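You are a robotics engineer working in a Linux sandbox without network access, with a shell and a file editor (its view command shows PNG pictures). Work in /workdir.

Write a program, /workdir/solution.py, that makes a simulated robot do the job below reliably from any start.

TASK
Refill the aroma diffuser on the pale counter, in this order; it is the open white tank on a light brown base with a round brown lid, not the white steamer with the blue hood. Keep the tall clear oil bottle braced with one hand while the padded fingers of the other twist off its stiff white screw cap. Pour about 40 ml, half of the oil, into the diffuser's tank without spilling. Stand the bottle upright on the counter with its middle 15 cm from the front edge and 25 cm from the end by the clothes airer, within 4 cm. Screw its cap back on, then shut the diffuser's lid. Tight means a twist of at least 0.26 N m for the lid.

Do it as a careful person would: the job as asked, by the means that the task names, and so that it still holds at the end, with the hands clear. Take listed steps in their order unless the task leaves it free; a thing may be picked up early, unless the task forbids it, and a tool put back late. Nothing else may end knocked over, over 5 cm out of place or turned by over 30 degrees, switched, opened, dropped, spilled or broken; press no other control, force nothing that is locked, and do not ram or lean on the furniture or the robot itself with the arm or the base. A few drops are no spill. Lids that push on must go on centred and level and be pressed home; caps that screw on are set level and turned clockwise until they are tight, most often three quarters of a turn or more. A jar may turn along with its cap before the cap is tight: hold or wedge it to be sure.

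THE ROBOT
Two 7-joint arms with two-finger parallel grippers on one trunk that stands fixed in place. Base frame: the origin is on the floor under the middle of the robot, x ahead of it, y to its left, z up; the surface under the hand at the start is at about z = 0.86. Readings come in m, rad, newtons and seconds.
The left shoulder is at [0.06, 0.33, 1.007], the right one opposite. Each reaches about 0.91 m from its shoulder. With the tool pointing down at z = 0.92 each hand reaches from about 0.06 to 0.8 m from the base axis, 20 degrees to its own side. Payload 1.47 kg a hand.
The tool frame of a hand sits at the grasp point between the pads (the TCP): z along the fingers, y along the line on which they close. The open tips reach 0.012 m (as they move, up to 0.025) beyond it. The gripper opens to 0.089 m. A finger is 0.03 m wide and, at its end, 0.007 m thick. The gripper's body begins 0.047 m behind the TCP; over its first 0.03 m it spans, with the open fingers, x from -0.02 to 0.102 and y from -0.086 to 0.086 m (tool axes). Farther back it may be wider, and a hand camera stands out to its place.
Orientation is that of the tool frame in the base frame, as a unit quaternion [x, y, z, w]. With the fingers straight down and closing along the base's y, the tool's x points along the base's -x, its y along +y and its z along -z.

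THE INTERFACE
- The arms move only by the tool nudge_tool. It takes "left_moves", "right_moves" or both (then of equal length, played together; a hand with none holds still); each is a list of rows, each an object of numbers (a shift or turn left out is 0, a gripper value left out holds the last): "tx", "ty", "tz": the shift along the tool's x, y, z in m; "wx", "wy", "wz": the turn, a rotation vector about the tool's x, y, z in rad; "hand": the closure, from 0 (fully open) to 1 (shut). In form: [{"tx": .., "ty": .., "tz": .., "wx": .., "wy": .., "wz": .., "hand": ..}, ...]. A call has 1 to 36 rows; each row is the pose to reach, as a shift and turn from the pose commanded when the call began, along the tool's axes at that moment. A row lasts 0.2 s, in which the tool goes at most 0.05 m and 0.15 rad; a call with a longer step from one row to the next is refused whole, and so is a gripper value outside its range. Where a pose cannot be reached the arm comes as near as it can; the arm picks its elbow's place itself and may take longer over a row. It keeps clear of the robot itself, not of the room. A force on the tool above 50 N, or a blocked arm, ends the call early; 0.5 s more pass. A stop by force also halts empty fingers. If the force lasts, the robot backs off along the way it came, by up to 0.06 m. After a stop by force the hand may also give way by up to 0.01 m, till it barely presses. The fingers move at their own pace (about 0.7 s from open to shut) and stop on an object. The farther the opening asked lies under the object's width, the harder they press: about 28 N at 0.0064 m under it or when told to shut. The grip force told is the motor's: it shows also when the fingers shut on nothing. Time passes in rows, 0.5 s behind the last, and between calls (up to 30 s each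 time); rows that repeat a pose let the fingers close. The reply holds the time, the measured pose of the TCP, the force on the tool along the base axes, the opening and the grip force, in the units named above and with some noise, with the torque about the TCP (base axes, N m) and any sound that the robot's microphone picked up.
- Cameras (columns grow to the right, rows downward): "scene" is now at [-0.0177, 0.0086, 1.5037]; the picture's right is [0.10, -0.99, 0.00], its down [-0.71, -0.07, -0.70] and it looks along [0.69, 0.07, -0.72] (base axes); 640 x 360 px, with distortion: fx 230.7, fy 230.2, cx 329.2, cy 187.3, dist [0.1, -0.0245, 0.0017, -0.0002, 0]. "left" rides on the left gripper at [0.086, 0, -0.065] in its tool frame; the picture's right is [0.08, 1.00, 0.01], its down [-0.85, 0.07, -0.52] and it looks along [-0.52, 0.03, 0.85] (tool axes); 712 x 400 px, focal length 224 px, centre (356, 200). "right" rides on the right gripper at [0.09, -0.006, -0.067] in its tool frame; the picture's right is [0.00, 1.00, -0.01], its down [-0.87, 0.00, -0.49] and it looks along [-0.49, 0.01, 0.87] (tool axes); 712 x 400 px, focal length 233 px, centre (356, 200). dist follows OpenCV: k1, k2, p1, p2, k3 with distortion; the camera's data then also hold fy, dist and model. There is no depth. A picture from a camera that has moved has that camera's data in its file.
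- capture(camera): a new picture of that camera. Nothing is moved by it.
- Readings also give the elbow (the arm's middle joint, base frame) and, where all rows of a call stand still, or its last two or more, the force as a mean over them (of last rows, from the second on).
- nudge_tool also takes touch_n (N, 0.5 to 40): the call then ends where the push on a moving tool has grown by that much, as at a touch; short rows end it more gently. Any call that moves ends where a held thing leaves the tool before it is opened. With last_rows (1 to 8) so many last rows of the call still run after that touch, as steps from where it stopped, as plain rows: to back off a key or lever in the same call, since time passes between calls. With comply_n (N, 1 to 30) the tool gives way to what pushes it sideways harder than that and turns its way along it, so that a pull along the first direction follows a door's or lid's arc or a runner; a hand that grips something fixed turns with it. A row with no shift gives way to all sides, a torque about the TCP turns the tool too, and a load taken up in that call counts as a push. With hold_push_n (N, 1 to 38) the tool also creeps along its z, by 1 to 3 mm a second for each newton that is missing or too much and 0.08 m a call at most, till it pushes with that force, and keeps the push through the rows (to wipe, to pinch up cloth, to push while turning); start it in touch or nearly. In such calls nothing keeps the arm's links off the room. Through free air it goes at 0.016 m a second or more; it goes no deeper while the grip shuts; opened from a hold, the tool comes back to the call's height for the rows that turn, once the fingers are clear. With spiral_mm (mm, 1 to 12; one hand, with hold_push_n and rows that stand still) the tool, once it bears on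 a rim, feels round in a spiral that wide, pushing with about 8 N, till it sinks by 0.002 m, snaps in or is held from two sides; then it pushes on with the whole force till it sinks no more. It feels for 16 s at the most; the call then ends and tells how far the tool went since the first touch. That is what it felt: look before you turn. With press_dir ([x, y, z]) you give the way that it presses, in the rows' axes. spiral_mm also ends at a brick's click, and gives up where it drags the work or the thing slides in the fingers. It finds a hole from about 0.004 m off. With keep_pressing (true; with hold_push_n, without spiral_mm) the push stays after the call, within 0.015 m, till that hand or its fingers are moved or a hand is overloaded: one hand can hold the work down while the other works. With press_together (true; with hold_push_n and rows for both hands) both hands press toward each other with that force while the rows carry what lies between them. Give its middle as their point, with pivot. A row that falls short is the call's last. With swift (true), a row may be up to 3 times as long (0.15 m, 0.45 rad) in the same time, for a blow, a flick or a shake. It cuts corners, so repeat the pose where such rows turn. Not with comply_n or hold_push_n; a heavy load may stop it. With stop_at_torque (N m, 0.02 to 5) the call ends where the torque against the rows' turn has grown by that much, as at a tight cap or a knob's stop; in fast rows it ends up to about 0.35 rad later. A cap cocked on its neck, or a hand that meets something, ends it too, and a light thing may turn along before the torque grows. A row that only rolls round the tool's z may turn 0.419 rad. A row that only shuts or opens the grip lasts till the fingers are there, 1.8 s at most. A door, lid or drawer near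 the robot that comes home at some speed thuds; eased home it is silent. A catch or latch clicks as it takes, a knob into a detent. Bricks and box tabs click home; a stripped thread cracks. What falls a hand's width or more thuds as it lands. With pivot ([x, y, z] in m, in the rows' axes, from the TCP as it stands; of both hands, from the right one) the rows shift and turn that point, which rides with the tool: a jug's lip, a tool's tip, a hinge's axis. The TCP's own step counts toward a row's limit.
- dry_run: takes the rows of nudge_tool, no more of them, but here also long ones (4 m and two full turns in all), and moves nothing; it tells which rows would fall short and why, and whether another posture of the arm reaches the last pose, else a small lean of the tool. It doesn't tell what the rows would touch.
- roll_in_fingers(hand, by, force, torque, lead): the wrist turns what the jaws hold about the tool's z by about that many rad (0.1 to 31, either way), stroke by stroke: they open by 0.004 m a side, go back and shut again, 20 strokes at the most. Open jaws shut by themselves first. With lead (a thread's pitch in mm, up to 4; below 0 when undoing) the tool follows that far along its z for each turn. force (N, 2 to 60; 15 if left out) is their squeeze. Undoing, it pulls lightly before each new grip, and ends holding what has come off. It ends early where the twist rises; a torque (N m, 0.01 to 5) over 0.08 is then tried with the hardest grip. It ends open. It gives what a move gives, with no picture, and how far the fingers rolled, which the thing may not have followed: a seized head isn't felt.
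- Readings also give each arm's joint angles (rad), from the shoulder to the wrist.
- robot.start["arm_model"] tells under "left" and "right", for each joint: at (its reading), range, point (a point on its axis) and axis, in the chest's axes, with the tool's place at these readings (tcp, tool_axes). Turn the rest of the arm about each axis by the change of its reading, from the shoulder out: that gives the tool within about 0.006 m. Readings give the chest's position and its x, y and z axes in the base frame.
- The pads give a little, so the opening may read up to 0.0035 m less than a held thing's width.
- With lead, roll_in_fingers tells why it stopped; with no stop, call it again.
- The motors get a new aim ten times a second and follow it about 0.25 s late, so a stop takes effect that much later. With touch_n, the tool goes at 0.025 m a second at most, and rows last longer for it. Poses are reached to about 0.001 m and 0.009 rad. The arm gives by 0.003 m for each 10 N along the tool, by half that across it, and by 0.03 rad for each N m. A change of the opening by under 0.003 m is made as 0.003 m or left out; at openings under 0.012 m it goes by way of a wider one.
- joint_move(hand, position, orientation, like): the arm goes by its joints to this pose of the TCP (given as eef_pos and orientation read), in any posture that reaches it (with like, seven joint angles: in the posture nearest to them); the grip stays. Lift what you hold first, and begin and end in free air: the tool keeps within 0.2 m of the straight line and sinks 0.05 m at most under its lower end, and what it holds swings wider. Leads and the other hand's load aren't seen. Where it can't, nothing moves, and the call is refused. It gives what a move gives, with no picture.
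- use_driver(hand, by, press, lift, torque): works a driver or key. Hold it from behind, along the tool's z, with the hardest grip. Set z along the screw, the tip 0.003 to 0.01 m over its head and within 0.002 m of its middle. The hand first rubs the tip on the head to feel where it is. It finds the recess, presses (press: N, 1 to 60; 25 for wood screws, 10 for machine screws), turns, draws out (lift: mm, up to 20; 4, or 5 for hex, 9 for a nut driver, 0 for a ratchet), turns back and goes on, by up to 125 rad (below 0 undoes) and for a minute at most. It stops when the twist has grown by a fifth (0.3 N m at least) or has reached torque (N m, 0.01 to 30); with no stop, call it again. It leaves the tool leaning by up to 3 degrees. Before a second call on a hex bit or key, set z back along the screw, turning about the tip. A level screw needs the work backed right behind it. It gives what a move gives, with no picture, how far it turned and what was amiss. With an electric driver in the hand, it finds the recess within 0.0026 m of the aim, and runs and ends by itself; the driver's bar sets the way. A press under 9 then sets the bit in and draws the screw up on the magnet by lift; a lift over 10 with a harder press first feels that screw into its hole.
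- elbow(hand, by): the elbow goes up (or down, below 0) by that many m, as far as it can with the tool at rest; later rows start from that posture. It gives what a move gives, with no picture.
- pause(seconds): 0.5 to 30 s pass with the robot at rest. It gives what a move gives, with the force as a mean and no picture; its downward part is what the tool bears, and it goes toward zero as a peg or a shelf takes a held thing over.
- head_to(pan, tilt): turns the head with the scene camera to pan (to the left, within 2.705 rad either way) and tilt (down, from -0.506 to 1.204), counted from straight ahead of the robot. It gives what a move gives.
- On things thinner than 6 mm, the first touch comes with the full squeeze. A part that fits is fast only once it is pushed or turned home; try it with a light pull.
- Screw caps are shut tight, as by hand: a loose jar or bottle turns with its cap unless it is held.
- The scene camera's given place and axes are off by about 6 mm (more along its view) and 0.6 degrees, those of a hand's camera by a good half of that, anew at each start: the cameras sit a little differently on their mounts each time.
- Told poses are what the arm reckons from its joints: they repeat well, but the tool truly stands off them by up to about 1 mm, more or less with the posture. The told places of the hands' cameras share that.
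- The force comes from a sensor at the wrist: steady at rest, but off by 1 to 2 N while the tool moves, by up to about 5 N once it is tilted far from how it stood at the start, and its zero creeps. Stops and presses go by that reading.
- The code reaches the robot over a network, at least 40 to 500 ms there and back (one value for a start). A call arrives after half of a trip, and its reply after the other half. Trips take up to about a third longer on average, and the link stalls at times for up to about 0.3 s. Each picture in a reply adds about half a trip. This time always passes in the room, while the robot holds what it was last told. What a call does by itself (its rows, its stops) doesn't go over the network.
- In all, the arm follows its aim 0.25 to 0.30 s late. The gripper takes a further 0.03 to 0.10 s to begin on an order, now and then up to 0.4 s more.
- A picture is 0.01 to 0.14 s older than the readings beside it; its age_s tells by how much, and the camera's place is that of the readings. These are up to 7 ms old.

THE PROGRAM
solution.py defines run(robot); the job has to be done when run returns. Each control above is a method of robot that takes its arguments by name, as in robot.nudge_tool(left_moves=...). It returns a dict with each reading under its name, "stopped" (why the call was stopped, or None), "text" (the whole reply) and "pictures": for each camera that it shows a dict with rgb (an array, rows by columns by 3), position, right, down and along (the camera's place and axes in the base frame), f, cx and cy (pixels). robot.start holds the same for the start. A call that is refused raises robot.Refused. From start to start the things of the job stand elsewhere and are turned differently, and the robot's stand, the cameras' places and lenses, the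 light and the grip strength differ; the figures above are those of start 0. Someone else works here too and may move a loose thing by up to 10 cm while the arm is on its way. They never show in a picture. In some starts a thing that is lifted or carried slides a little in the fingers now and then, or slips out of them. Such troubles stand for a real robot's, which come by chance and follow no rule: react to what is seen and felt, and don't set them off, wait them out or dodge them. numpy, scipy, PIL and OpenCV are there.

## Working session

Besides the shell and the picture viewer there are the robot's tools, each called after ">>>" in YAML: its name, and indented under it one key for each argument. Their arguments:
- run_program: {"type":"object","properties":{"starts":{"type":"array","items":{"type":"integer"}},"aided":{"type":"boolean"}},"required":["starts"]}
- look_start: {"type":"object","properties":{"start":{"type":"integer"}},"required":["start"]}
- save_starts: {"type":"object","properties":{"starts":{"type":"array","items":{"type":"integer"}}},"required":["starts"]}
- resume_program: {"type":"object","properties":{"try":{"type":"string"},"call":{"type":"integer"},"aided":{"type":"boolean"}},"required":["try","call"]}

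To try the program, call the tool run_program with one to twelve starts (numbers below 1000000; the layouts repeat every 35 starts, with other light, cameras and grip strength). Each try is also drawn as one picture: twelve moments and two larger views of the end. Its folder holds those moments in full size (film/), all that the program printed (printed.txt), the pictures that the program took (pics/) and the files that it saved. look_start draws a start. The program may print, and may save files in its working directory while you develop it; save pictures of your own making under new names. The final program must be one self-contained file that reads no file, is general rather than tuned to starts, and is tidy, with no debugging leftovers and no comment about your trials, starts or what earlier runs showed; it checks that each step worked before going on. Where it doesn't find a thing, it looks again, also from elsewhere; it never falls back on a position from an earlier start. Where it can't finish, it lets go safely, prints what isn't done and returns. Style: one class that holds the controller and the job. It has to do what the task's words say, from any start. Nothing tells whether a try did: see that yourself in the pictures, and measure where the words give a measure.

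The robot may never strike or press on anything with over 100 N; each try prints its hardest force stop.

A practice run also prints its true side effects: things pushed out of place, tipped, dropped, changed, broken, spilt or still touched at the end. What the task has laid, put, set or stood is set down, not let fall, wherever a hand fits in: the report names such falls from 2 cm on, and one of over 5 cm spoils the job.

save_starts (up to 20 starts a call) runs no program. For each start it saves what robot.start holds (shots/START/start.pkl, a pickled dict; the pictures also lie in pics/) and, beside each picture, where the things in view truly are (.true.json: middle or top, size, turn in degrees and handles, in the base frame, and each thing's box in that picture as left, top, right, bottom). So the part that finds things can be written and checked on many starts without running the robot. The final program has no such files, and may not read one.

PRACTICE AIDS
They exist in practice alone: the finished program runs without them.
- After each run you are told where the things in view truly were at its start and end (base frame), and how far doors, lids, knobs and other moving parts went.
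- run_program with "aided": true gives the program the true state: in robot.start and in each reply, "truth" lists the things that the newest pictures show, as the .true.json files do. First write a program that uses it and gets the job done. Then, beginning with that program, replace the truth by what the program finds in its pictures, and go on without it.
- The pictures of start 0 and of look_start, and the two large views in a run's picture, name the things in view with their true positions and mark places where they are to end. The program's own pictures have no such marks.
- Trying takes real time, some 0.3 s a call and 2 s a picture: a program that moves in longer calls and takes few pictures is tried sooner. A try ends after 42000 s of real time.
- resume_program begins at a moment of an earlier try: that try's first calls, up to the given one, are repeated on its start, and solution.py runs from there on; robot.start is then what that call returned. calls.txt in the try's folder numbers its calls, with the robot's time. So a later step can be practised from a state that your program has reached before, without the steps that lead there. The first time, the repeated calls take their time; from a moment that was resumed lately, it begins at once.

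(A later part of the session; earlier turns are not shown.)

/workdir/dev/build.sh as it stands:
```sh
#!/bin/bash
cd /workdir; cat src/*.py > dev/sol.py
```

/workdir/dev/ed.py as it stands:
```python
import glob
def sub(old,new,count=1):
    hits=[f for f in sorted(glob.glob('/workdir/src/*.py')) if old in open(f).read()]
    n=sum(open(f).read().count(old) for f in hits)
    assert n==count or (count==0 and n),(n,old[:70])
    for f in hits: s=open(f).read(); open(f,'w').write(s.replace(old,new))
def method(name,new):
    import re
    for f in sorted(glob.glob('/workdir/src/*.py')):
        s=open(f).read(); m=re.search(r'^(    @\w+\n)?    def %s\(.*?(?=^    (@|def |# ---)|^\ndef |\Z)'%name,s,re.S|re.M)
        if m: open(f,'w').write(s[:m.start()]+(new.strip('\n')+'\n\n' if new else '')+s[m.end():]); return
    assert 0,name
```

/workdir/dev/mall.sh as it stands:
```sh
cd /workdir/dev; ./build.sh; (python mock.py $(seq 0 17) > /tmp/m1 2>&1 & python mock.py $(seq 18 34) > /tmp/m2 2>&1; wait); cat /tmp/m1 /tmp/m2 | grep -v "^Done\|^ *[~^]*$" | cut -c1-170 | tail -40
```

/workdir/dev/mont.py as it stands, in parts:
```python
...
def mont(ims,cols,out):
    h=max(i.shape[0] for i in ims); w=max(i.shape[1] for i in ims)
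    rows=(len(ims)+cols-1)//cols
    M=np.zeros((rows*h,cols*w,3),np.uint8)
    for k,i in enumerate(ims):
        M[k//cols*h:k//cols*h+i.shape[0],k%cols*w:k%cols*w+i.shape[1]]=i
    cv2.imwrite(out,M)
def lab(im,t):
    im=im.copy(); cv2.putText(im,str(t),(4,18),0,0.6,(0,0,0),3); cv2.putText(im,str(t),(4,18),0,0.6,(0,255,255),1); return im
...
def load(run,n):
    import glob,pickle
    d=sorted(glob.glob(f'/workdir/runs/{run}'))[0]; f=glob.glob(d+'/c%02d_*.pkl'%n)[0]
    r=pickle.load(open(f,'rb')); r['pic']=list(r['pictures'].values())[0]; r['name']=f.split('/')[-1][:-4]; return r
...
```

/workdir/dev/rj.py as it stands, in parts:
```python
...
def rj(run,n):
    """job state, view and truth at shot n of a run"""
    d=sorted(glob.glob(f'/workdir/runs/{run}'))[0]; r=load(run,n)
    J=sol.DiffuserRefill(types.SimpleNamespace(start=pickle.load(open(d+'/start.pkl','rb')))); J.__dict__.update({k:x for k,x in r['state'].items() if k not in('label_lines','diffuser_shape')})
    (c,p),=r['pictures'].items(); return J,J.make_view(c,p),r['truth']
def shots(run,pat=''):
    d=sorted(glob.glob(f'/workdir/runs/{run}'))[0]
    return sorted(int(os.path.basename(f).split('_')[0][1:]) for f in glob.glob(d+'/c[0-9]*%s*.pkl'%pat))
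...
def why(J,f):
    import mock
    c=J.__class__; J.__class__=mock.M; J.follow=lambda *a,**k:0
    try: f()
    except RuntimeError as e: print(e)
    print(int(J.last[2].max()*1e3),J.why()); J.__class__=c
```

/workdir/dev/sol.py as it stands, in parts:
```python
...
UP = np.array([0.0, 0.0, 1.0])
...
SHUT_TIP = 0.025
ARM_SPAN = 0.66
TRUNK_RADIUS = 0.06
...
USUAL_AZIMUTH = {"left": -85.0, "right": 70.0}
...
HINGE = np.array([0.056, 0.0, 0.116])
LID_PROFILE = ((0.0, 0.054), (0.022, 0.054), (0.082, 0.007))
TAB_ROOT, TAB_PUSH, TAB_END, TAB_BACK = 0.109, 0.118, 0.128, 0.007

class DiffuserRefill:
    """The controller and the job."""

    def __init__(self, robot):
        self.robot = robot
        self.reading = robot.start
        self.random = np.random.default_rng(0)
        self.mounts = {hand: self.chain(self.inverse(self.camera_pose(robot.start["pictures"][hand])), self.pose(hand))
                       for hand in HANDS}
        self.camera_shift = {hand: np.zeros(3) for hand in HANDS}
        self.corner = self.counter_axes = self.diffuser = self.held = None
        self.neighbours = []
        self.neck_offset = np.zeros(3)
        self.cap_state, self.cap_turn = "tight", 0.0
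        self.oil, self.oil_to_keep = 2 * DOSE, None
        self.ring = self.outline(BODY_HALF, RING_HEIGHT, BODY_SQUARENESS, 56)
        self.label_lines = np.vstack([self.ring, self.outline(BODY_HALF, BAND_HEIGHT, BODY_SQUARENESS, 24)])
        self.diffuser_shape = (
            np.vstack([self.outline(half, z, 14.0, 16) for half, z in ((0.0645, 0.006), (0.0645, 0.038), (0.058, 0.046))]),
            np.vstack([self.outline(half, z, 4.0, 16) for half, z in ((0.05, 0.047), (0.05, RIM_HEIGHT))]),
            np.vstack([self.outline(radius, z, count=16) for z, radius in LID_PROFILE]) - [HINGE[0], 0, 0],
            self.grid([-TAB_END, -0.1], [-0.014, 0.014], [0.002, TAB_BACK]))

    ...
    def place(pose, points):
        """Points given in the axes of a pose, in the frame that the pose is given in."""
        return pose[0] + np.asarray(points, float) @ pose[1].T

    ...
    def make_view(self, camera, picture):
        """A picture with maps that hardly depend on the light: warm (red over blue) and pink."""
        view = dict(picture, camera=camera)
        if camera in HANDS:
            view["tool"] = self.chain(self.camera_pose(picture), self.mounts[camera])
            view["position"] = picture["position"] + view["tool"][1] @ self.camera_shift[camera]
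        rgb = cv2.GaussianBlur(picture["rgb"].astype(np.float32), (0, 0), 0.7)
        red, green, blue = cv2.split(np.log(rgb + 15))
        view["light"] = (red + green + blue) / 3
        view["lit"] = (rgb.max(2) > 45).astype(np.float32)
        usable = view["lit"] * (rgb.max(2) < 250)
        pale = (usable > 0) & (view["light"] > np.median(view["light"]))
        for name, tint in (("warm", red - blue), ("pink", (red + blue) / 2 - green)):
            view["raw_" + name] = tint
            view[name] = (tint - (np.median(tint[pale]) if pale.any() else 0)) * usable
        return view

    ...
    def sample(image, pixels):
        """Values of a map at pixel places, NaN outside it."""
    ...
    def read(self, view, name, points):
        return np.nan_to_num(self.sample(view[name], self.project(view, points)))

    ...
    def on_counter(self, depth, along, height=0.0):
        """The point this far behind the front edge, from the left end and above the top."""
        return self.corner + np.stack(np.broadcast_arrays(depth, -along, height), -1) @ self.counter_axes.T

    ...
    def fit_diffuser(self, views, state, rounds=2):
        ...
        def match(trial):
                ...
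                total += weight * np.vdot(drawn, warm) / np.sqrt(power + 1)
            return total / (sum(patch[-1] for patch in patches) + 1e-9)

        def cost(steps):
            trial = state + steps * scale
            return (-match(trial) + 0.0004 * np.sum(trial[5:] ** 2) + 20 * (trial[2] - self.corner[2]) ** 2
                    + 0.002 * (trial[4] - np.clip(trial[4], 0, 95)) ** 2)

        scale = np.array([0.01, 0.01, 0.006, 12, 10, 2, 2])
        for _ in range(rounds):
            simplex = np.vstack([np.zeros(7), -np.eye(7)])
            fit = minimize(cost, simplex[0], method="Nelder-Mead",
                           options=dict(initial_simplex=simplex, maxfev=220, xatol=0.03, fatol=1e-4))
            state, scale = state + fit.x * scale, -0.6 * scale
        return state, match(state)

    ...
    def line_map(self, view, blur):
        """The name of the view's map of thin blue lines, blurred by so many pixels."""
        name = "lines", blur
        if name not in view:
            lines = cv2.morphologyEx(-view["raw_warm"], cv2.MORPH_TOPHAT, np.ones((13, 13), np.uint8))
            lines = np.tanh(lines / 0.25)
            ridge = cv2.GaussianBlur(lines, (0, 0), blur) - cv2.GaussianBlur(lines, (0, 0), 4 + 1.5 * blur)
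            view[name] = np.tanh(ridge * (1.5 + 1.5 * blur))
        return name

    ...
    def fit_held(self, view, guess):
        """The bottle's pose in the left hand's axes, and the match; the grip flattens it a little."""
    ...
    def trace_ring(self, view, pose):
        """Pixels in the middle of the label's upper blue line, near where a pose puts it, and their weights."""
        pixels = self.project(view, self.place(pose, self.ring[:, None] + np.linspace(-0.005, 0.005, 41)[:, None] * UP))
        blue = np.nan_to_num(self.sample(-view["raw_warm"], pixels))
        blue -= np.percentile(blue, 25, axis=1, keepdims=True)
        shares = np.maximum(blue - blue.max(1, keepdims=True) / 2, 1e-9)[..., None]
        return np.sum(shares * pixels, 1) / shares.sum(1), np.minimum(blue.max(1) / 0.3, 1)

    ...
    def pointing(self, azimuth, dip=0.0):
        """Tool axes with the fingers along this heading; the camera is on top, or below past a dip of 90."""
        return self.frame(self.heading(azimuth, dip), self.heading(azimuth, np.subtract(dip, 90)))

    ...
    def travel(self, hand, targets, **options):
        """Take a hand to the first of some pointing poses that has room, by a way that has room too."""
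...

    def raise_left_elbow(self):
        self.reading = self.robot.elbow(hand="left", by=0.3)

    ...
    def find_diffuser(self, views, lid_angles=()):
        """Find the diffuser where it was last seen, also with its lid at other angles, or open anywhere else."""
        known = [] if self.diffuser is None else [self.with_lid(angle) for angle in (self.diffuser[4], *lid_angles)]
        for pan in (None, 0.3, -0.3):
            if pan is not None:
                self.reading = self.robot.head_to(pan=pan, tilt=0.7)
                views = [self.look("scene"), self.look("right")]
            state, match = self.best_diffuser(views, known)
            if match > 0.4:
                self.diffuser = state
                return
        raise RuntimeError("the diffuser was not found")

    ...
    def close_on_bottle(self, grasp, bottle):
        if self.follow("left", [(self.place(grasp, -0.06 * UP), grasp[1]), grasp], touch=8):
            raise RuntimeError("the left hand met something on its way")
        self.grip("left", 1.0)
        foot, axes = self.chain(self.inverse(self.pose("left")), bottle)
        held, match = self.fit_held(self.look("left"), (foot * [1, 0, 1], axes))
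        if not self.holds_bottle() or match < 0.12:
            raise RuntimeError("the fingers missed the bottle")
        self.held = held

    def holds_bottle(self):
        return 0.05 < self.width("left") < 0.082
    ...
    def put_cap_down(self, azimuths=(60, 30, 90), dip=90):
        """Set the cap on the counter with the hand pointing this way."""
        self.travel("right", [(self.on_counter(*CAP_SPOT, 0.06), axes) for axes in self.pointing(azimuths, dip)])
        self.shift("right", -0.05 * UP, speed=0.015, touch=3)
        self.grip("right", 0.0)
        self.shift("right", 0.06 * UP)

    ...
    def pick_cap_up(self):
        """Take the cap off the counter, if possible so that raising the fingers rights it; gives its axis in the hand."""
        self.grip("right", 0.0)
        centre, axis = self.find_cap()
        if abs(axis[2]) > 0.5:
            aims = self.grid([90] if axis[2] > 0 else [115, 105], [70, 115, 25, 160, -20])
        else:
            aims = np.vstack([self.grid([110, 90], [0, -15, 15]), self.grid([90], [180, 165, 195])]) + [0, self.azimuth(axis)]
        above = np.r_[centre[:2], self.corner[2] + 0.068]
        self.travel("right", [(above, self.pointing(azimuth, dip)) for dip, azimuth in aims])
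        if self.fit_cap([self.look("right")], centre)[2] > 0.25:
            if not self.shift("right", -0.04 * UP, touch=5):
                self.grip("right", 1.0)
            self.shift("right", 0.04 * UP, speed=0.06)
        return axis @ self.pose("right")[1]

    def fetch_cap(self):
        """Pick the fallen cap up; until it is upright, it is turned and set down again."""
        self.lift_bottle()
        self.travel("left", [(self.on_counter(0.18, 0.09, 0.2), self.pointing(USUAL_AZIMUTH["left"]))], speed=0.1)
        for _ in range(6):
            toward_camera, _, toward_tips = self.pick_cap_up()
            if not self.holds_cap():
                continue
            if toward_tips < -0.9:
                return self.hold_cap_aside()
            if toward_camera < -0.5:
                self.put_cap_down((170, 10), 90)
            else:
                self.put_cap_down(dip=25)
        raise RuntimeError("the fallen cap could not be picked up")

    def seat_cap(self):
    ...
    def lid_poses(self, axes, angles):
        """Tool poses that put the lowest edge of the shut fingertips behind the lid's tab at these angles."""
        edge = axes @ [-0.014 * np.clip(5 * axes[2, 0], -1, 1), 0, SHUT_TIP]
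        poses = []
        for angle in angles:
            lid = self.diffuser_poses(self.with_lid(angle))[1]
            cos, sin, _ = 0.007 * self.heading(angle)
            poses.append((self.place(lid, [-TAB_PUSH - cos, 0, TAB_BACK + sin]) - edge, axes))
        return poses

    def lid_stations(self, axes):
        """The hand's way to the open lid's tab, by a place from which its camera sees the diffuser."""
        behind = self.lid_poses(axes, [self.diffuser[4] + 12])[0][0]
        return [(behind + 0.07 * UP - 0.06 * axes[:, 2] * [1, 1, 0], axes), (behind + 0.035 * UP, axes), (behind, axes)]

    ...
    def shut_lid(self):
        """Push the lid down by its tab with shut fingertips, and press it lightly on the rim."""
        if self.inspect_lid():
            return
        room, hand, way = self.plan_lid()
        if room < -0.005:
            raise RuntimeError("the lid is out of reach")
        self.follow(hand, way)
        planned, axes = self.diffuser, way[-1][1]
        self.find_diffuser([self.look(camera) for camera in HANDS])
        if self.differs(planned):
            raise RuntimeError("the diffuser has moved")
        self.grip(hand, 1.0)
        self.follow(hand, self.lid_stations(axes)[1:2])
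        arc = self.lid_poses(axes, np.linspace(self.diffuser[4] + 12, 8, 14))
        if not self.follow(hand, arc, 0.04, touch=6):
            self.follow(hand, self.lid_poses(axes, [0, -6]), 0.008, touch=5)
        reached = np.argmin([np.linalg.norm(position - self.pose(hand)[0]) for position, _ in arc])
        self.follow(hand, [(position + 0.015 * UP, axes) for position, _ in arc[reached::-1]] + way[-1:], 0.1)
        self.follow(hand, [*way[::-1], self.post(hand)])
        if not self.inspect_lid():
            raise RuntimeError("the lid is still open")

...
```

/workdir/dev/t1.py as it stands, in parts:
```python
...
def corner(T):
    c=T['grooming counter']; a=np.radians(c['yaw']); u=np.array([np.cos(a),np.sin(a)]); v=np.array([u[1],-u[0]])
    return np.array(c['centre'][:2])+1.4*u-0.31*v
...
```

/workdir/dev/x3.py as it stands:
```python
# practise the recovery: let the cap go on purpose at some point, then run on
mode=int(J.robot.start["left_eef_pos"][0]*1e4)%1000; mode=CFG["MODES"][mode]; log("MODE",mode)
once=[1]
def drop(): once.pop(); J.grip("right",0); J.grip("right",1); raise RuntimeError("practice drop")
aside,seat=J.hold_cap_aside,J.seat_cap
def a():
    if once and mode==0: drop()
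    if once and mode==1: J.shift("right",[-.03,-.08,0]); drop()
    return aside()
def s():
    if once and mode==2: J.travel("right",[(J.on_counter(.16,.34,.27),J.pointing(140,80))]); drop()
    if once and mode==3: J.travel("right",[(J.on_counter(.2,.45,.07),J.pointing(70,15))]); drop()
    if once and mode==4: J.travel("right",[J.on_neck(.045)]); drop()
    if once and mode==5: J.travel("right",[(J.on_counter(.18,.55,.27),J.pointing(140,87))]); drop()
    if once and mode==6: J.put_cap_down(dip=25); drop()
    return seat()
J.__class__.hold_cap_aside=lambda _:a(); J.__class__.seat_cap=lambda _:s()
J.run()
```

```bash
cd /workdir/dev; python - <<'E'
from ed import *
sub('''            return (-match(trial) + 0.0004 * np.sum(trial[5:] ** 2) + 20 * (trial[2] - self.corner[2]) ** 2
''','''            tilt = np.hypot(*trial[5:])
            return (-match(trial) + 0.008 * tilt + level_weight * (trial[2] - self.corner[2] - 0.0012 * tilt) ** 2
''')
sub('''        scale = np.array([0.01, 0.01, 0.006, 12, 10, 2, 2])
''','''        scale, level_weight = np.array([0.01, 0.01, 0.006, 12, 10, 2, 2]), 1000 if self.height_known else 20
''')
sub('''        self.neighbours = []
''','''        self.neighbours, self.height_known = [], False
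''')
sub('''        self.held = held

    def holds_bottle''','''        self.held, self.height_known = held, True

    def holds_bottle''')
sub("                if match > 0.4:\n                    return centre","                if match > 0.5:\n                    return centre")
sub('centre)[2] > 0.25:','centre)[2] > 0.35:')
sub('''        edge = axes @ [-0.014 * np.clip(5 * axes[2, 0], -1, 1), 0, SHUT_TIP]
''','''        level, ahead = axes[2, 0], np.cross(UP, axes[:, 1])
        edge = SHUT_TIP * axes[:, 2] - min(5 * level, 1) * (0.014 * axes[:, 0] + 0.008 * (2 * level ** 2 - 1) * ahead)
''')
sub("[self.diffuser[4] + 12])[0][0]","[self.behind_lid()])[0][0]")
sub("np.linspace(self.diffuser[4] + 12, 8, 14)","np.linspace(self.behind_lid(), 8, 14)")
sub('''    def lid_stations(self, axes):''','''    def behind_lid(self):
        return min(self.diffuser[4] + 18, LID_OPEN + 11)

    def lid_stations(self, axes):''')
sub("np.clip(trial[4], 0, 95)","np.clip(trial[4], 0, LID_OPEN)")
sub("LID_PROFILE = ","LID_OPEN = 95.0\nLID_PROFILE = ")
sub('''                self.put_cap_down(dip=25)
''','''                self.put_cap_down(dip=25)
                self.unwind_right_arm()
''')
sub('''    def raise_left_elbow(self):''','''    def unwind_right_arm(self):
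        """Where the right wrist has got bent backward, give the arm its usual posture again in free air."""
        position, axes = self.on_counter(0.12, 0.6, 0.36), self.pointing(USUAL_AZIMUTH["right"], 40)
        self.travel("right", [(position, axes)])
        if self.reading["right_joint angles"][5] < 0:
            self.reading = self.robot.joint_move(hand="right", position=position.tolist(), like=list(RIGHT_POSTURE),
                                                 orientation=Rotation.from_matrix(axes).as_quat().tolist())

    def raise_left_elbow(self):''')
sub("ARM_SPAN = ","RIGHT_POSTURE = (-0.3, -0.9, 0.3, 2.3, 1.0, 1.2, -1.6)\nARM_SPAN = ")
E
./build.sh; cat > /tmp/a.py <<'E'
import sys; sys.path.insert(0,'/workdir/dev')
from rj import *
run='013_start10'; J,v,T=rj(run,4); print(J.reading['right_joint angles'])
why(J,lambda:J.travel('right',[(J.on_counter(0.12, 0.6, 0.36), J.pointing(70, 40))])); print(J.dbg[-1])
for d in (10,45,80,90):
    a=J.pointing(0,d); print(a[:,2],np.cross(UP,a[:,1]))
J,v,T=rj(run,[n for n in shots(run,'look_down')][3]); print(J.reading['right_joint angles']); why(J,lambda:J.travel('right',[(J.on_counter(0.12, 0.6, 0.36), J.pointing(70, 40))]))
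E
python /tmp/a.py; bash mall.sh >/dev/null; cat /tmp/m1 /tmp/m2 | grep -c Done; cp sol.py ../solution.py
```

```text
[0.236, -0.483, -0.52, 2.26, 0.991, 1.316, -1.747]
59 ('spare', 0, 12, array([ 0.23, -0.5 , -0.5 ,  2.25,  0.96,  1.31, -1.71]))
[[ 0.16 -0.63 -0.26  2.13  0.69  1.39 -1.35]]
[ 0.98  0.   -0.17] [ 1.  0. -0.]
[ 0.71  0.   -0.71] [ 1.  0. -0.]
[ 0.17  0.   -0.98] [ 1.  0. -0.]
[ 0.  0. -1.] [ 1.  0. -0.]
[-1.869, -0.522, 1.552, 1.403, -2.11, -1.562, 1.901]
0 ('spare', 11, 12, array([-1.51, -0.2 ,  1.03,  1.7 , -2.1 , -1.66,  1.46]))
32
```

```bash
cd /workdir/dev; python - <<'E'
from ed import *
sub("(-0.3, -0.9, 0.3, 2.3, 1.0, 1.2, -1.6)","(0.2, -0.6, -0.3, 2.1, 0.7, 1.4, -1.4)")
E
./build.sh; cp sol.py ../solution.py
```

```text
(no output)
```

>>> run_program:
  starts: [69,48]

```text
start 69: the program ran to its end; ended at 245 s after 94 calls; force stops 0; side effects: none; picture: runs/014_start69/film.png
truly, at the start (base frame, m): diffuser oil bottle middle [0.483, -0.016, 0.972], turned -63.0 degrees; aroma diffuser middle [0.783, 0.047, 0.923], turned 112.0 degrees; grooming counter middle [0.514, -1.023, 0.848], turned 88.0 degrees; aroma diffuser hood middle [0.705, 0.016, 1.036], turned to 95.0 degrees (shut 0.0, open 95.0); lid middle [0.483, -0.016, 1.068], turned 21.0 degrees; face steamer hood middle [0.603, -0.246, 1.036], turned to -0.0 degrees (shut 0.0, open 95.0)
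truly, at the end (base frame, m): diffuser oil bottle middle [0.4, 0.128, 0.972], turned -81.0 degrees; aroma diffuser middle [0.783, 0.047, 0.923], turned 112.0 degrees; grooming counter middle [0.514, -1.023, 0.848], turned 88.0 degrees; aroma diffuser hood middle [0.784, 0.047, 1.004], turned to -0.0 degrees (shut 0.0, open 95.0); lid middle [0.4, 0.128, 1.067], turned -74.0 degrees; face steamer hood middle [0.603, -0.246, 1.036], turned to -0.0 degrees (shut 0.0, open 95.0); comb middle [0.533, 0.194, 0.867], turned 111.0 degrees; face steamer switch middle [0.534, -0.251, 0.891], slid to 0.0 (shut 0.0, open 0.014); nail polish bottle middle [0.319, -0.367, 0.901], turned -81.0 degrees; white hand cream pump bottle pump middle [0.743, 0.237, 1.033], slid to -0.0 (shut 0.0, open 0.014); face steamer middle [0.603, -0.246, 0.923], turned -92.0 degrees; nail tip holder middle [0.429, -0.452, 0.874], turned -108.0 degrees; nail tip holder middle [0.354, -0.467, 0.874], turned -84.0 degrees; hand cream pump bottle middle [0.747, 0.233, 0.936], turned -138.0 degrees; nail lamp middle [0.572, -0.525, 0.909], turned -92.0 degrees
truly, parts that move: aroma diffuser hood turns from 0 (shut) to 95 (open) degrees: 95 at the start, -0 to 95 on the way, -0 at the end; face steamer hood turns from 0 (shut) to 95 (open) degrees: -0 at the start, -0 to -0 on the way, -0 at the end; face steamer switch slides from 0 (shut) to 14 (open) mm: 0 at the start, 0 to 0 on the way, 0 at the end; nail lamp timer button slides from 0 (shut) to 3 (open) mm: -0 at the start, -0 to -0 on the way, -0 at the end; white hand cream pump bottle pump slides from 0 (shut) to 14 (open) mm: -0 at the start, -0 to -0 on the way, -0 at the end
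Done; about 33 ml of oil are left in the bottle.

start 48: the program ran to its end; ended at 238 s after 101 calls; force stops 0; side effects: none; picture: runs/014_start48/film.png
truly, at the start (base frame, m): diffuser oil bottle middle [0.428, -0.159, 0.959], turned 54.0 degrees; aroma diffuser middle [0.612, -0.034, 0.91], turned -88.0 degrees; grooming counter middle [0.401, -1.105, 0.835], turned 84.0 degrees; aroma diffuser hood middle [0.693, -0.031, 1.024], turned to 91.4 degrees (shut 0.0, open 95.0); lid middle [0.428, -0.159, 1.054], turned 54.0 degrees; comb middle [0.412, 0.186, 0.854], turned -156.0 degrees; white hand cream pump bottle pump middle [0.709, 0.142, 1.02], slid to -0.0 (shut 0.0, open 0.014); aroma diffuser switch middle [0.544, -0.044, 0.878], slid to 0.0 (shut 0.0, open 0.014); face steamer hood middle [0.538, -0.335, 1.023], turned to -0.0 degrees (shut 0.0, open 95.0); hand cream pump bottle middle [0.713, 0.137, 0.923], turned -141.0 degrees
truly, at the end (base frame, m): diffuser oil bottle middle [0.356, 0.044, 0.959], turned 97.0 degrees; aroma diffuser middle [0.612, -0.034, 0.91], turned -88.0 degrees; grooming counter middle [0.401, -1.105, 0.835], turned 84.0 degrees; aroma diffuser hood middle [0.612, -0.034, 0.991], turned to -0.0 degrees (shut 0.0, open 95.0); lid middle [0.356, 0.044, 1.054], turned 178.0 degrees; face steamer hood middle [0.538, -0.335, 1.023], turned to -0.0 degrees (shut 0.0, open 95.0); comb middle [0.412, 0.186, 0.854], turned -156.0 degrees; face steamer switch middle [0.468, -0.336, 0.878], slid to 0.0 (shut 0.0, open 0.014); nail polish bottle middle [0.258, -0.433, 0.888], turned -67.0 degrees; aroma diffuser switch middle [0.544, -0.044, 0.878], slid to 0.0 (shut 0.0, open 0.014);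 white hand cream pump bottle pump middle [0.709, 0.142, 1.02], slid to -0.0 (shut 0.0, open 0.014); nail tip holder middle [0.334, -0.489, 0.861], turned -94.0 degrees; face steamer middle [0.538, -0.335, 0.91], turned -96.0 degrees; nail tip holder middle [0.276, -0.54, 0.861], turned -88.0 degrees; hand cream pump bottle middle [0.713, 0.137, 0.923], turned -141.0 degrees; nail lamp middle [0.49, -0.611, 0.896], turned -96.0 degrees
truly, parts that move: aroma diffuser hood turns from 0 (shut) to 95 (open) degrees: 91.4 at the start, -0 to 91.4 on the way, -0 at the end; white hand cream pump bottle pump slides from 0 (shut) to 14 (open) mm: -0 at the start, -0 to -0 on the way, -0 at the end; aroma diffuser switch slides from 0 (shut) to 14 (open) mm: 0 at the start, 0 to 0 on the way, 0 at the end; face steamer hood turns from 0 (shut) to 95 (open) degrees: -0 at the start, -0 to -0 on the way, -0 at the end; face steamer switch slides from 0 (shut) to 14 (open) mm: 0 at the start, 0 to 0 on the way, 0 at the end; nail lamp timer button slides from 0 (shut) to 3 (open) mm: -0 at the start, -0 to -0 on the way, -0 at the end
Done; about 42 ml of oil are left in the bottle.
```

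```bash
cd /workdir/dev; cat > /tmp/a.py <<'E'
import sys; sys.path.insert(0,'/workdir/dev')
from rj import *
ims=[]
for f in sorted(glob.glob('/workdir/runs/00[3-9]*/c*.pkl')):
    r=pickle.load(open(f,'rb'))
    if 'left' not in r.get('pictures',{}): continue
    T=r.get('truth') or {}
    if isinstance(T,list): T={t['name']:t for t in T}
    t=T.get('diffuser oil bottle')
    if t and (t.get('tilt') or 0)>80: print(f[14:],t['tilt'],end='; '); ims.append(lab(cv2.resize(r['pictures']['left']['rgb'][:,:,::-1],None,fx=.5,fy=.5),f[14:28]+' %d'%t['tilt']))
if ims: mont(ims[::max(1,len(ims)//12)][:12],4,'/tmp/o.png')
E
python /tmp/a.py | cut -c1-1500
```

```text
005_start0/c10_left_84.pkl 84; 005_start0/c12_left_86.pkl 86; 005_start0/c13_left_88.pkl 88; 005_start0/c15_left_90.pkl 90; 005_start0/c16_left_92.pkl 92; 005_start0/c18_left_94.pkl 94; 005_start0/c19_left_96.pkl 96; 005_start0/c21_left_98.pkl 98; 005_start0/c22_left_100.pkl 100; 005_start0/c24_left_102.pkl 102; 005_start0/c25_left_104.pkl 103; 005_start0/c27_left_106.pkl 106; 005_start0/c28_left_108.pkl 108; 005_start0/c30_left_110.pkl 110; 005_start0/c31_left_112.pkl 112; 005_start0/c33_left_114.pkl 112; 009_start11/c30_left_check_hold.pkl 88; 009_start11/c32_left_check_hold.pkl 103; 009_start11/c34_left_check_hold.pkl 81; 009_start11/c35_left_check_hold.pkl 81; 009_start11/c37_left_check_hold.pkl 88; 009_start11/c39_left_check_hold.pkl 100; 009_start11/c41_left_check_hold.pkl 81; 009_start11/c42_left_check_hold.pkl 81; 009_start11/c44_left_check_hold.pkl 88; 009_start11/c46_left_check_hold.pkl 106; 009_start2/c30_left_check_hold.pkl 88; 009_start2/c32_left_check_hold.pkl 99; 009_start2/c37_left_check_hold.pkl 88; 009_start2/c39_left_check_hold.pkl 101; 009_start2/c44_left_check_hold.pkl 88; 009_start2/c46_left_check_hold.pkl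 104; 009_start30/c30_left_check_hold.pkl 88; 009_start30/c32_left_check_hold.pkl 99; 009_start30/c37_left_check_hold.pkl 88; 009_start30/c39_left_check_hold.pkl 101; 009_start30/c44_left_check_hold.pkl 88; 009_start30/c46_left_check_hold.pkl 104; 009_start9/c30_left_check_hold.pkl 88; 009_start9/c32_left_check_hold.pkl 99; 009_start9/c37_left_check_hol
```

View /tmp/o.png

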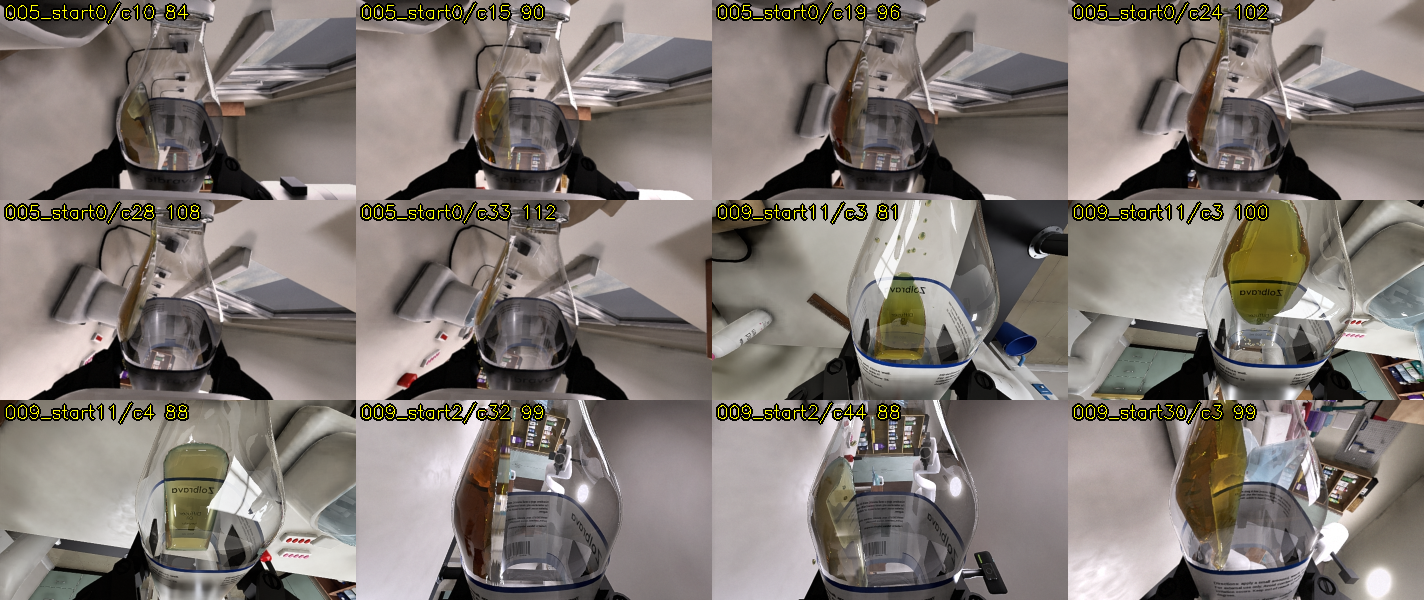

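```bash
cd /workdir/dev; cat > t20.py <<'E'
from rj import *
src=open('sol.py').read()
def variant(k):
    s=src
    if k>=1:
        s=s.replace('view["light"] = (red','view["red"] = red; view["light"] = (red')
        s=s.replace('blue = np.nan_to_num(self.sample(-view["raw_warm"], pixels))','''blue, dark, yellow = (np.nan_to_num(self.sample(m, pixels)) for m in (-view["raw_warm"], -view["red"], view["raw_warm"] / 2 - view["raw_pink"]))
        yellow = yellow[:, :8].mean(1); blue = np.where((yellow > np.percentile(yellow, 30) + 0.1)[:, None], 0.5 * dark, blue)''')
    if k>=2:
        s=s.replace('lines = np.tanh(lines / 0.25)','lines = np.tanh(np.minimum(lines, cv2.morphologyEx(-view["red"], cv2.MORPH_TOPHAT, np.ones((13, 13), np.uint8))) / 0.25)')
    g={}; exec(s,g); return g['DiffuserRefill']
C=[variant(k) for k in (0,1)]
for run in sys.argv[1:]:
    ref=None;print(run)
    for n in shots(run,'check_hold'):
        J,v,T=rj(run,n); t=T['diffuser oil bottle']; tilt=t.get('tilt') or 0; o=[]
        if tilt<60: ref=None; continue
        for c in C:
            J.__class__=c; v=J.make_view('left',load(run,n)['pic']); h,m=J.fit_held(v,ref or J.held)
            o.append('%5.1f %5.1f %5.1f m%.2f'%(np.degrees(h[1][2,2]),*(J.place(h,.065*UP)[::2]*1e3),m))
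        if tilt<76: ref=h
        print(n,'%3d'%tilt,'%.1f'%np.degrees(np.arccos((v['tool'][1]@h[1])[2,2])),' | '.join(o))
E
(python t20.py 009_start11 009_start9 > /tmp/m1 & python t20.py 009_start30 009_start2 > /tmp/m2; wait); paste /tmp/m1 /tmp/m2
```

```text
009_start11	009_start30
19  60 60.4  -0.2   0.2   1.7 m0.60 |  -0.2   0.2   1.7 m0.60	20  71 71.8   0.6   1.3   2.7 m0.65 |   0.6   1.3   2.7 m0.65
20  72 71.9  -0.4  -0.1   2.2 m0.57 |  -0.4  -0.1   2.2 m0.57	21  71 71.7   0.6   1.2   2.9 m0.65 |   0.6   1.2   2.9 m0.65
21  72 71.8  -0.5  -0.1   2.2 m0.57 |  -0.5  -0.1   2.2 m0.57	22  71 71.7   0.6   1.3   2.8 m0.64 |   0.6   1.3   2.8 m0.64
22  72 71.8  -0.5  -0.1   2.2 m0.57 |  -0.5  -0.1   2.2 m0.57	23  71 71.7   0.6   1.3   2.7 m0.65 |   0.6   1.3   2.7 m0.65
23  72 71.8  -0.4  -0.1   2.2 m0.57 |  -0.4  -0.1   2.2 m0.57	24  71 71.8   0.7   1.3   2.7 m0.64 |   0.7   1.3   2.7 m0.64
24  72 71.9  -0.4  -0.1   2.1 m0.57 |  -0.4  -0.1   2.1 m0.57	25  71 71.8   0.7   1.3   2.7 m0.64 |   0.7   1.3   2.7 m0.64
25  72 71.9  -0.4  -0.1   2.1 m0.57 |  -0.4  -0.1   2.1 m0.57	26  71 71.7   0.6   1.2   2.9 m0.65 |   0.6   1.2   2.9 m0.65
26  72 71.9  -0.4  -0.1   2.1 m0.57 |  -0.4  -0.1   2.1 m0.57	29  72 71.6   0.0   0.8   3.6 m0.57 |   0.0   0.8   3.6 m0.57
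29  69 69.5  -2.8  -0.9   3.5 m0.52 |  -2.8  -1.0   3.5 m0.52	30  88 88.5  -0.1   0.5   3.9 m0.50 |   0.4   1.1   3.0 m0.49
30  88 85.4  -7.0  -6.9  11.6 m0.40 |  -5.7  -5.6   9.4 m0.42	32  99 99.4  -1.2  -0.4   5.6 m0.33 |   0.4   1.1   3.1 m0.36
32 103 93.5 -12.5 -14.2  21.7 m0.38 | -12.5 -14.2  21.7 m0.38	34  71 71.7   0.6   1.2   2.8 m0.64 |   0.6   1.2   2.8 m0.64
34  81 81.4  -2.9  -1.1   3.8 m0.54 |  -3.0  -1.2   4.0 m0.54	35  71 71.7   0.6   1.2   2.9 m0.64 |   0.6   1.2   2.9 m0.64
35  81 81.6  -2.9  -1.2   3.8 m0.57 |  -2.7  -0.8   3.4 m0.57	36  69 69.0  -4.7  -1.0   6.3 m0.53 |  -4.7  -1.0   6.3 m0.53
36  72 72.4  -2.5  -0.7   3.2 m0.50 |  -2.5  -0.7   3.2 m0.50	37  88 88.1  -4.3  -0.8   5.8 m0.45 |  -4.2  -0.7   5.7 m0.44
37  88 88.2  -2.3  -1.3   3.2 m0.43 |  -2.3  -1.3   3.2 m0.43	39 101 101.3  -3.7  -0.3   5.0 m0.33 |  -4.0  -0.6   5.4 m0.34
39 100 91.3 -11.5 -12.9  19.9 m0.42 | -11.7 -13.0  20.2 m0.41	41  70 70.2  -5.7  -2.0   7.0 m0.57 |  -5.7  -2.0   7.0 m0.57
41  81 80.8  -2.8  -1.0   3.6 m0.57 |  -2.8  -1.0   3.6 m0.57	42  70 70.2  -5.7  -1.9   6.9 m0.58 |  -5.7  -1.9   7.0 m0.58
42  81 80.6  -2.8  -1.0   3.7 m0.57 |  -3.0  -1.3   4.0 m0.58	43  72 71.2  -6.8  -2.7   8.4 m0.59 |  -6.8  -2.7   8.3 m0.59
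43  68 68.0  -6.6  -2.7   6.5 m0.52 |  -6.6  -2.7   6.5 m0.52	44  88 88.2  -6.4  -2.6   7.9 m0.45 |  -6.5  -2.6   7.9 m0.45
44  88 86.2  -8.4  -5.5   9.9 m0.47 |  -8.4  -5.5   9.9 m0.47	46 104 103.9  -6.2  -2.3   7.5 m0.36 |  -5.9  -2.0   7.1 m0.35
46 106 98.2 -14.7 -12.9  20.4 m0.39 | -13.9 -12.4  19.3 m0.39	48  69 69.6  -8.4  -4.1   9.2 m0.51 |  -8.4  -4.1   9.2 m0.51
48  80 79.6  -6.5  -2.8   6.5 m0.57 |  -6.5  -2.8   6.5 m0.57	49  69 69.6  -8.4  -4.1   9.1 m0.52 |  -8.4  -4.1   9.1 m0.52
49  80 79.5  -6.6  -2.8   6.6 m0.56 |  -6.6  -2.8   6.6 m0.56	51  60 59.9  -8.5  -4.1   9.3 m0.53 |  -8.5  -4.1   9.3 m0.53
51  60 60.5  -6.2  -2.5   6.0 m0.59 |  -6.2  -2.5   6.0 m0.59	009_start2
009_start9	19  60 60.2   0.8   0.2   3.7 m0.60 |   0.8   0.2   3.7 m0.60
19  60 60.2   0.4   0.4   3.3 m0.58 |   0.4   0.4   3.3 m0.58	20  71 71.9   0.8   0.2   3.7 m0.64 |   0.8   0.2   3.7 m0.64
20  72 72.1   0.5   0.4   3.2 m0.60 |   0.5   0.5   3.1 m0.60	21  71 71.9   0.8   0.2   3.6 m0.63 |   0.8   0.2   3.6 m0.63
21  72 72.1   0.5   0.4   3.2 m0.61 |   0.5   0.5   3.1 m0.60	22  71 71.9   0.8   0.2   3.6 m0.64 |   0.8   0.2   3.6 m0.64
22  72 72.1   0.5   0.5   3.1 m0.61 |   0.5   0.5   3.1 m0.61	23  71 71.8   0.8   0.2   3.7 m0.64 |   0.8   0.2   3.7 m0.64
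23  72 72.0   0.5   0.5   3.2 m0.60 |   0.5   0.4   3.2 m0.60	24  71 71.8   0.8   0.2   3.7 m0.64 |   0.8   0.2   3.7 m0.64
24  72 72.1   0.5   0.5   3.2 m0.61 |   0.5   0.5   3.1 m0.61	25  71 71.8   0.8   0.2   3.7 m0.64 |   0.8   0.2   3.7 m0.64
25  72 72.0   0.4   0.4   3.2 m0.60 |   0.4   0.4   3.2 m0.60	26  71 71.8   0.8   0.2   3.7 m0.64 |   0.8   0.2   3.7 m0.64
26  72 72.1   0.5   0.5   3.1 m0.61 |   0.5   0.5   3.1 m0.61	29  72 71.6   0.8   0.1   3.6 m0.59 |   0.8   0.1   3.6 m0.59
29  72 72.1   0.2   0.0   3.6 m0.55 |   0.2   0.0   3.6 m0.55	30  88 87.8  -1.6  -2.4   7.7 m0.44 |  -0.9  -1.8   6.6 m0.44
30  88 87.6   0.5   0.4   3.0 m0.38 |  -0.6  -0.9   5.1 m0.43	32  99 98.7   0.9   0.3   3.4 m0.45 |   1.1   0.5   3.1 m0.43
32  99 97.6   2.6   2.2  -0.3 m0.36 |  -3.0  -3.6   9.6 m0.36	34  71 71.9   0.7   0.2   3.7 m0.63 |   0.7   0.2   3.7 m0.63
34  72 72.1   0.5   0.5   3.1 m0.59 |   0.5   0.5   3.1 m0.59	35  71 71.9   0.7   0.2   3.7 m0.63 |   0.7   0.2   3.7 m0.63
35  72 72.1   0.5   0.5   3.2 m0.59 |   0.5   0.5   3.2 m0.59	36  72 72.0   0.8   0.2   3.6 m0.58 |   0.8   0.2   3.6 m0.58
36  72 71.8   0.2   0.1   3.5 m0.55 |   0.2   0.1   3.5 m0.55	37  88 87.7   0.8   0.1   3.7 m0.41 |   0.9   0.3   3.3 m0.43
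37  88 88.1   0.4   0.3   3.2 m0.39 |   0.7   0.5   2.8 m0.38	39 101 100.7   1.4   0.8   2.5 m0.39 |   0.7   0.1   3.8 m0.43
39 101 99.7  -0.7  -1.2   5.5 m0.38 |  -2.6  -3.2   8.9 m0.36	41  71 71.3   0.8   0.2   3.7 m0.62 |   0.8   0.2   3.7 m0.62
41  72 72.0   0.4   0.4   3.3 m0.58 |   0.4   0.4   3.3 m0.58	42  71 71.4   0.8   0.2   3.6 m0.62 |   0.8   0.2   3.6 m0.62
42  72 72.0   0.4   0.4   3.3 m0.59 |   0.4   0.4   3.3 m0.59	43  72 71.8   0.8   0.2   3.6 m0.58 |   0.8   0.2   3.6 m0.58
43  72 71.9   0.1  -0.0   3.7 m0.56 |   0.1  -0.0   3.7 m0.56	44  88 87.6   1.0   0.3   3.3 m0.43 |   0.8   0.0   3.7 m0.44
44  88 88.2   0.1  -0.1   3.8 m0.41 |   0.5   0.3   3.2 m0.40	46 104 103.6   1.0   0.4   3.3 m0.44 |   0.8   0.2   3.6 m0.46
46 103 103.5   0.5   0.4   3.1 m0.37 |   0.2   0.0   3.6 m0.38	48  71 71.7   0.7   0.3   0.5 m0.54 |   0.8   0.3   0.4 m0.53
48  72 72.0   0.5   0.5   3.2 m0.58 |   0.5   0.5   3.2 m0.58	49  71 71.7   0.8   0.3   0.4 m0.54 |   0.8   0.3   0.4 m0.54
49  72 71.9   0.5   0.5   3.2 m0.58 |   0.5   0.5   3.2 m0.58	51  60 60.2   0.8   0.3   0.4 m0.54 |   0.8   0.3   0.4 m0.54
51  60 59.7   0.3   0.3   3.5 m0.58 |   0.3   0.3   3.5 m0.58	
```

```bash
cd /workdir/dev; python - <<'E'
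s=open('t20.py').read()
s=s.replace("    g={}; exec","""    if k==3:
        s=s.replace('yellow = yellow[:, :8].mean(1); blue = np.where((yellow > np.percentile(yellow, 30) + 0.1)[:, None], 0.5 * dark, blue)','blue = 0.5 * dark')
    if k==4:
        s=s.replace('yellow = yellow[:, :8].mean(1); blue = np.where((yellow > np.percentile(yellow, 30) + 0.1)[:, None], 0.5 * dark, blue)','blue = np.minimum(*(v - np.percentile(v, 25, axis=1, keepdims=True) for v in (blue, dark)))')
    g={}; exec""").replace("(0,1)]","(2,3,4)]").replace("o.append('%5.1f %5.1f %5.1f m%.2f'%(np.degrees(h[1][2,2]),*(J.place(h,.065*UP)[::2]*1e3),m))","o.append('%5.1f m%.2f'%(np.degrees(h[1][2,2]),m))").replace("        if tilt<60:","        if 20<n<29 or n in(35,42,49,51): continue\n        if tilt<60:")
open('t20.py','w').write(s)
E
(python t20.py 009_start11 009_start9 > /tmp/m1 & python t20.py 009_start30 009_start2 > /tmp/m2; wait); paste /tmp/m1 /tmp/m2
```

```text
009_start11	009_start30
19  60 60.4  -0.2 m0.58 |   2.0 m0.55 |  -0.2 m0.58	20  71 71.8   0.6 m0.62 |   0.8 m0.61 |   0.7 m0.61
20  72 71.9  -0.4 m0.56 |  -0.2 m0.57 |  -0.4 m0.56	29  72 71.7   0.0 m0.56 |   0.4 m0.56 |   0.3 m0.56
29  69 69.5  -2.8 m0.53 |  -2.7 m0.52 |  -2.8 m0.53	30  88 88.3   0.4 m0.47 |   0.6 m0.47 |   0.0 m0.48
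30  88 84.2  -6.0 m0.41 |  -8.9 m0.40 |  -6.8 m0.40	32  99 99.7   3.5 m0.26 |   0.6 m0.33 |   0.8 m0.32
32 103 93.9 -12.5 m0.39 | -11.6 m0.40 | -12.0 m0.40	34  71 71.7   0.6 m0.61 |   0.8 m0.61 |   0.6 m0.61
34  81 81.4  -3.0 m0.49 |  -2.7 m0.49 |  -3.0 m0.49	36  69 69.2  -4.7 m0.53 |  -3.9 m0.51 |  -4.2 m0.52
36  72 72.5  -2.5 m0.49 |  -3.0 m0.49 |  -2.5 m0.49	37  88 88.1  -4.2 m0.44 |  -3.3 m0.40 |  -4.2 m0.44
37  88 87.9  -2.3 m0.43 |  -3.2 m0.45 |  -2.6 m0.44	39 101 101.5  -4.0 m0.33 |  -4.6 m0.36 |  -3.7 m0.32
39 100 91.2 -12.0 m0.41 |  -8.9 m0.42 | -11.8 m0.42	41  70 70.2  -5.7 m0.53 |  -5.6 m0.53 |  -5.7 m0.53
41  81 80.8  -2.8 m0.52 |  -2.6 m0.52 |  -2.8 m0.52	43  72 71.5  -6.8 m0.56 |  -6.1 m0.54 |  -6.4 m0.55
43  68 68.0  -6.6 m0.52 |  -6.3 m0.51 |  -6.6 m0.52	44  88 88.2  -6.5 m0.43 |  -5.1 m0.39 |  -6.5 m0.43
44  88 87.0  -7.9 m0.48 |  -6.8 m0.47 |  -7.6 m0.48	46 104 103.9  -5.9 m0.33 |  -6.2 m0.34 |  -5.8 m0.33
46 106 98.0 -13.7 m0.36 | -12.6 m0.35 | -14.2 m0.36	48  69 69.5  -8.4 m0.48 |  -8.0 m0.46 |  -8.5 m0.48
48  80 79.6  -6.5 m0.51 |  -6.0 m0.49 |  -6.5 m0.51	009_start2
009_start9	19  60 60.2   0.8 m0.60 |   2.0 m0.58 |   0.7 m0.60
19  60 60.2   0.4 m0.58 |   1.3 m0.59 |   0.4 m0.58	20  71 72.0   0.8 m0.63 |   0.9 m0.62 |   0.9 m0.62
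20  72 72.1   0.5 m0.60 |   1.0 m0.60 |   0.5 m0.60	29  72 71.6   0.8 m0.59 |   1.0 m0.58 |   0.7 m0.60
29  72 72.1   0.2 m0.54 |  -0.3 m0.57 |   0.2 m0.54	30  88 87.8  -1.2 m0.43 |  -1.2 m0.45 |  -1.5 m0.44
30  88 88.0   0.5 m0.36 |   0.6 m0.38 |   0.4 m0.37	32  99 98.7   1.1 m0.42 |   0.8 m0.44 |   0.6 m0.46
32  99 98.3  -3.0 m0.36 |  -3.3 m0.36 |  -1.2 m0.37	34  71 72.1   0.7 m0.62 |   1.0 m0.60 |   0.9 m0.61
34  72 72.1   0.5 m0.58 |   1.0 m0.59 |   0.5 m0.58	36  72 72.0   0.8 m0.59 |   0.9 m0.58 |   0.7 m0.59
36  72 71.8   0.2 m0.54 |  -0.2 m0.57 |   0.3 m0.54	37  88 87.7   0.9 m0.43 |  -1.3 m0.45 |  -0.2 m0.45
37  88 88.0   0.7 m0.38 |   0.5 m0.39 |   0.5 m0.38	39 101 100.7   0.7 m0.41 |   0.6 m0.41 |   1.6 m0.37
39 101 100.0  -2.6 m0.37 |  -0.7 m0.41 |  -2.1 m0.38	41  71 71.5   0.8 m0.62 |   1.0 m0.60 |   1.0 m0.60
41  72 72.0   0.4 m0.57 |   1.6 m0.53 |   0.4 m0.57	43  72 71.8   0.8 m0.58 |   0.9 m0.57 |   0.8 m0.58
43  72 71.9   0.1 m0.55 |  -0.2 m0.57 |   0.1 m0.55	44  88 87.6   1.4 m0.40 |   1.9 m0.40 |   0.9 m0.44
44  88 88.1   0.5 m0.40 |   0.7 m0.40 |   0.3 m0.40	46 104 103.6   0.8 m0.42 |   0.5 m0.43 |   1.3 m0.39
46 103 103.6   0.3 m0.37 |   0.2 m0.37 |   0.5 m0.37	48  71 71.7   0.7 m0.52 |  -1.1 m0.44 |   0.8 m0.52
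48  72 72.0   0.5 m0.57 |   0.8 m0.57 |   0.5 m0.57	
```

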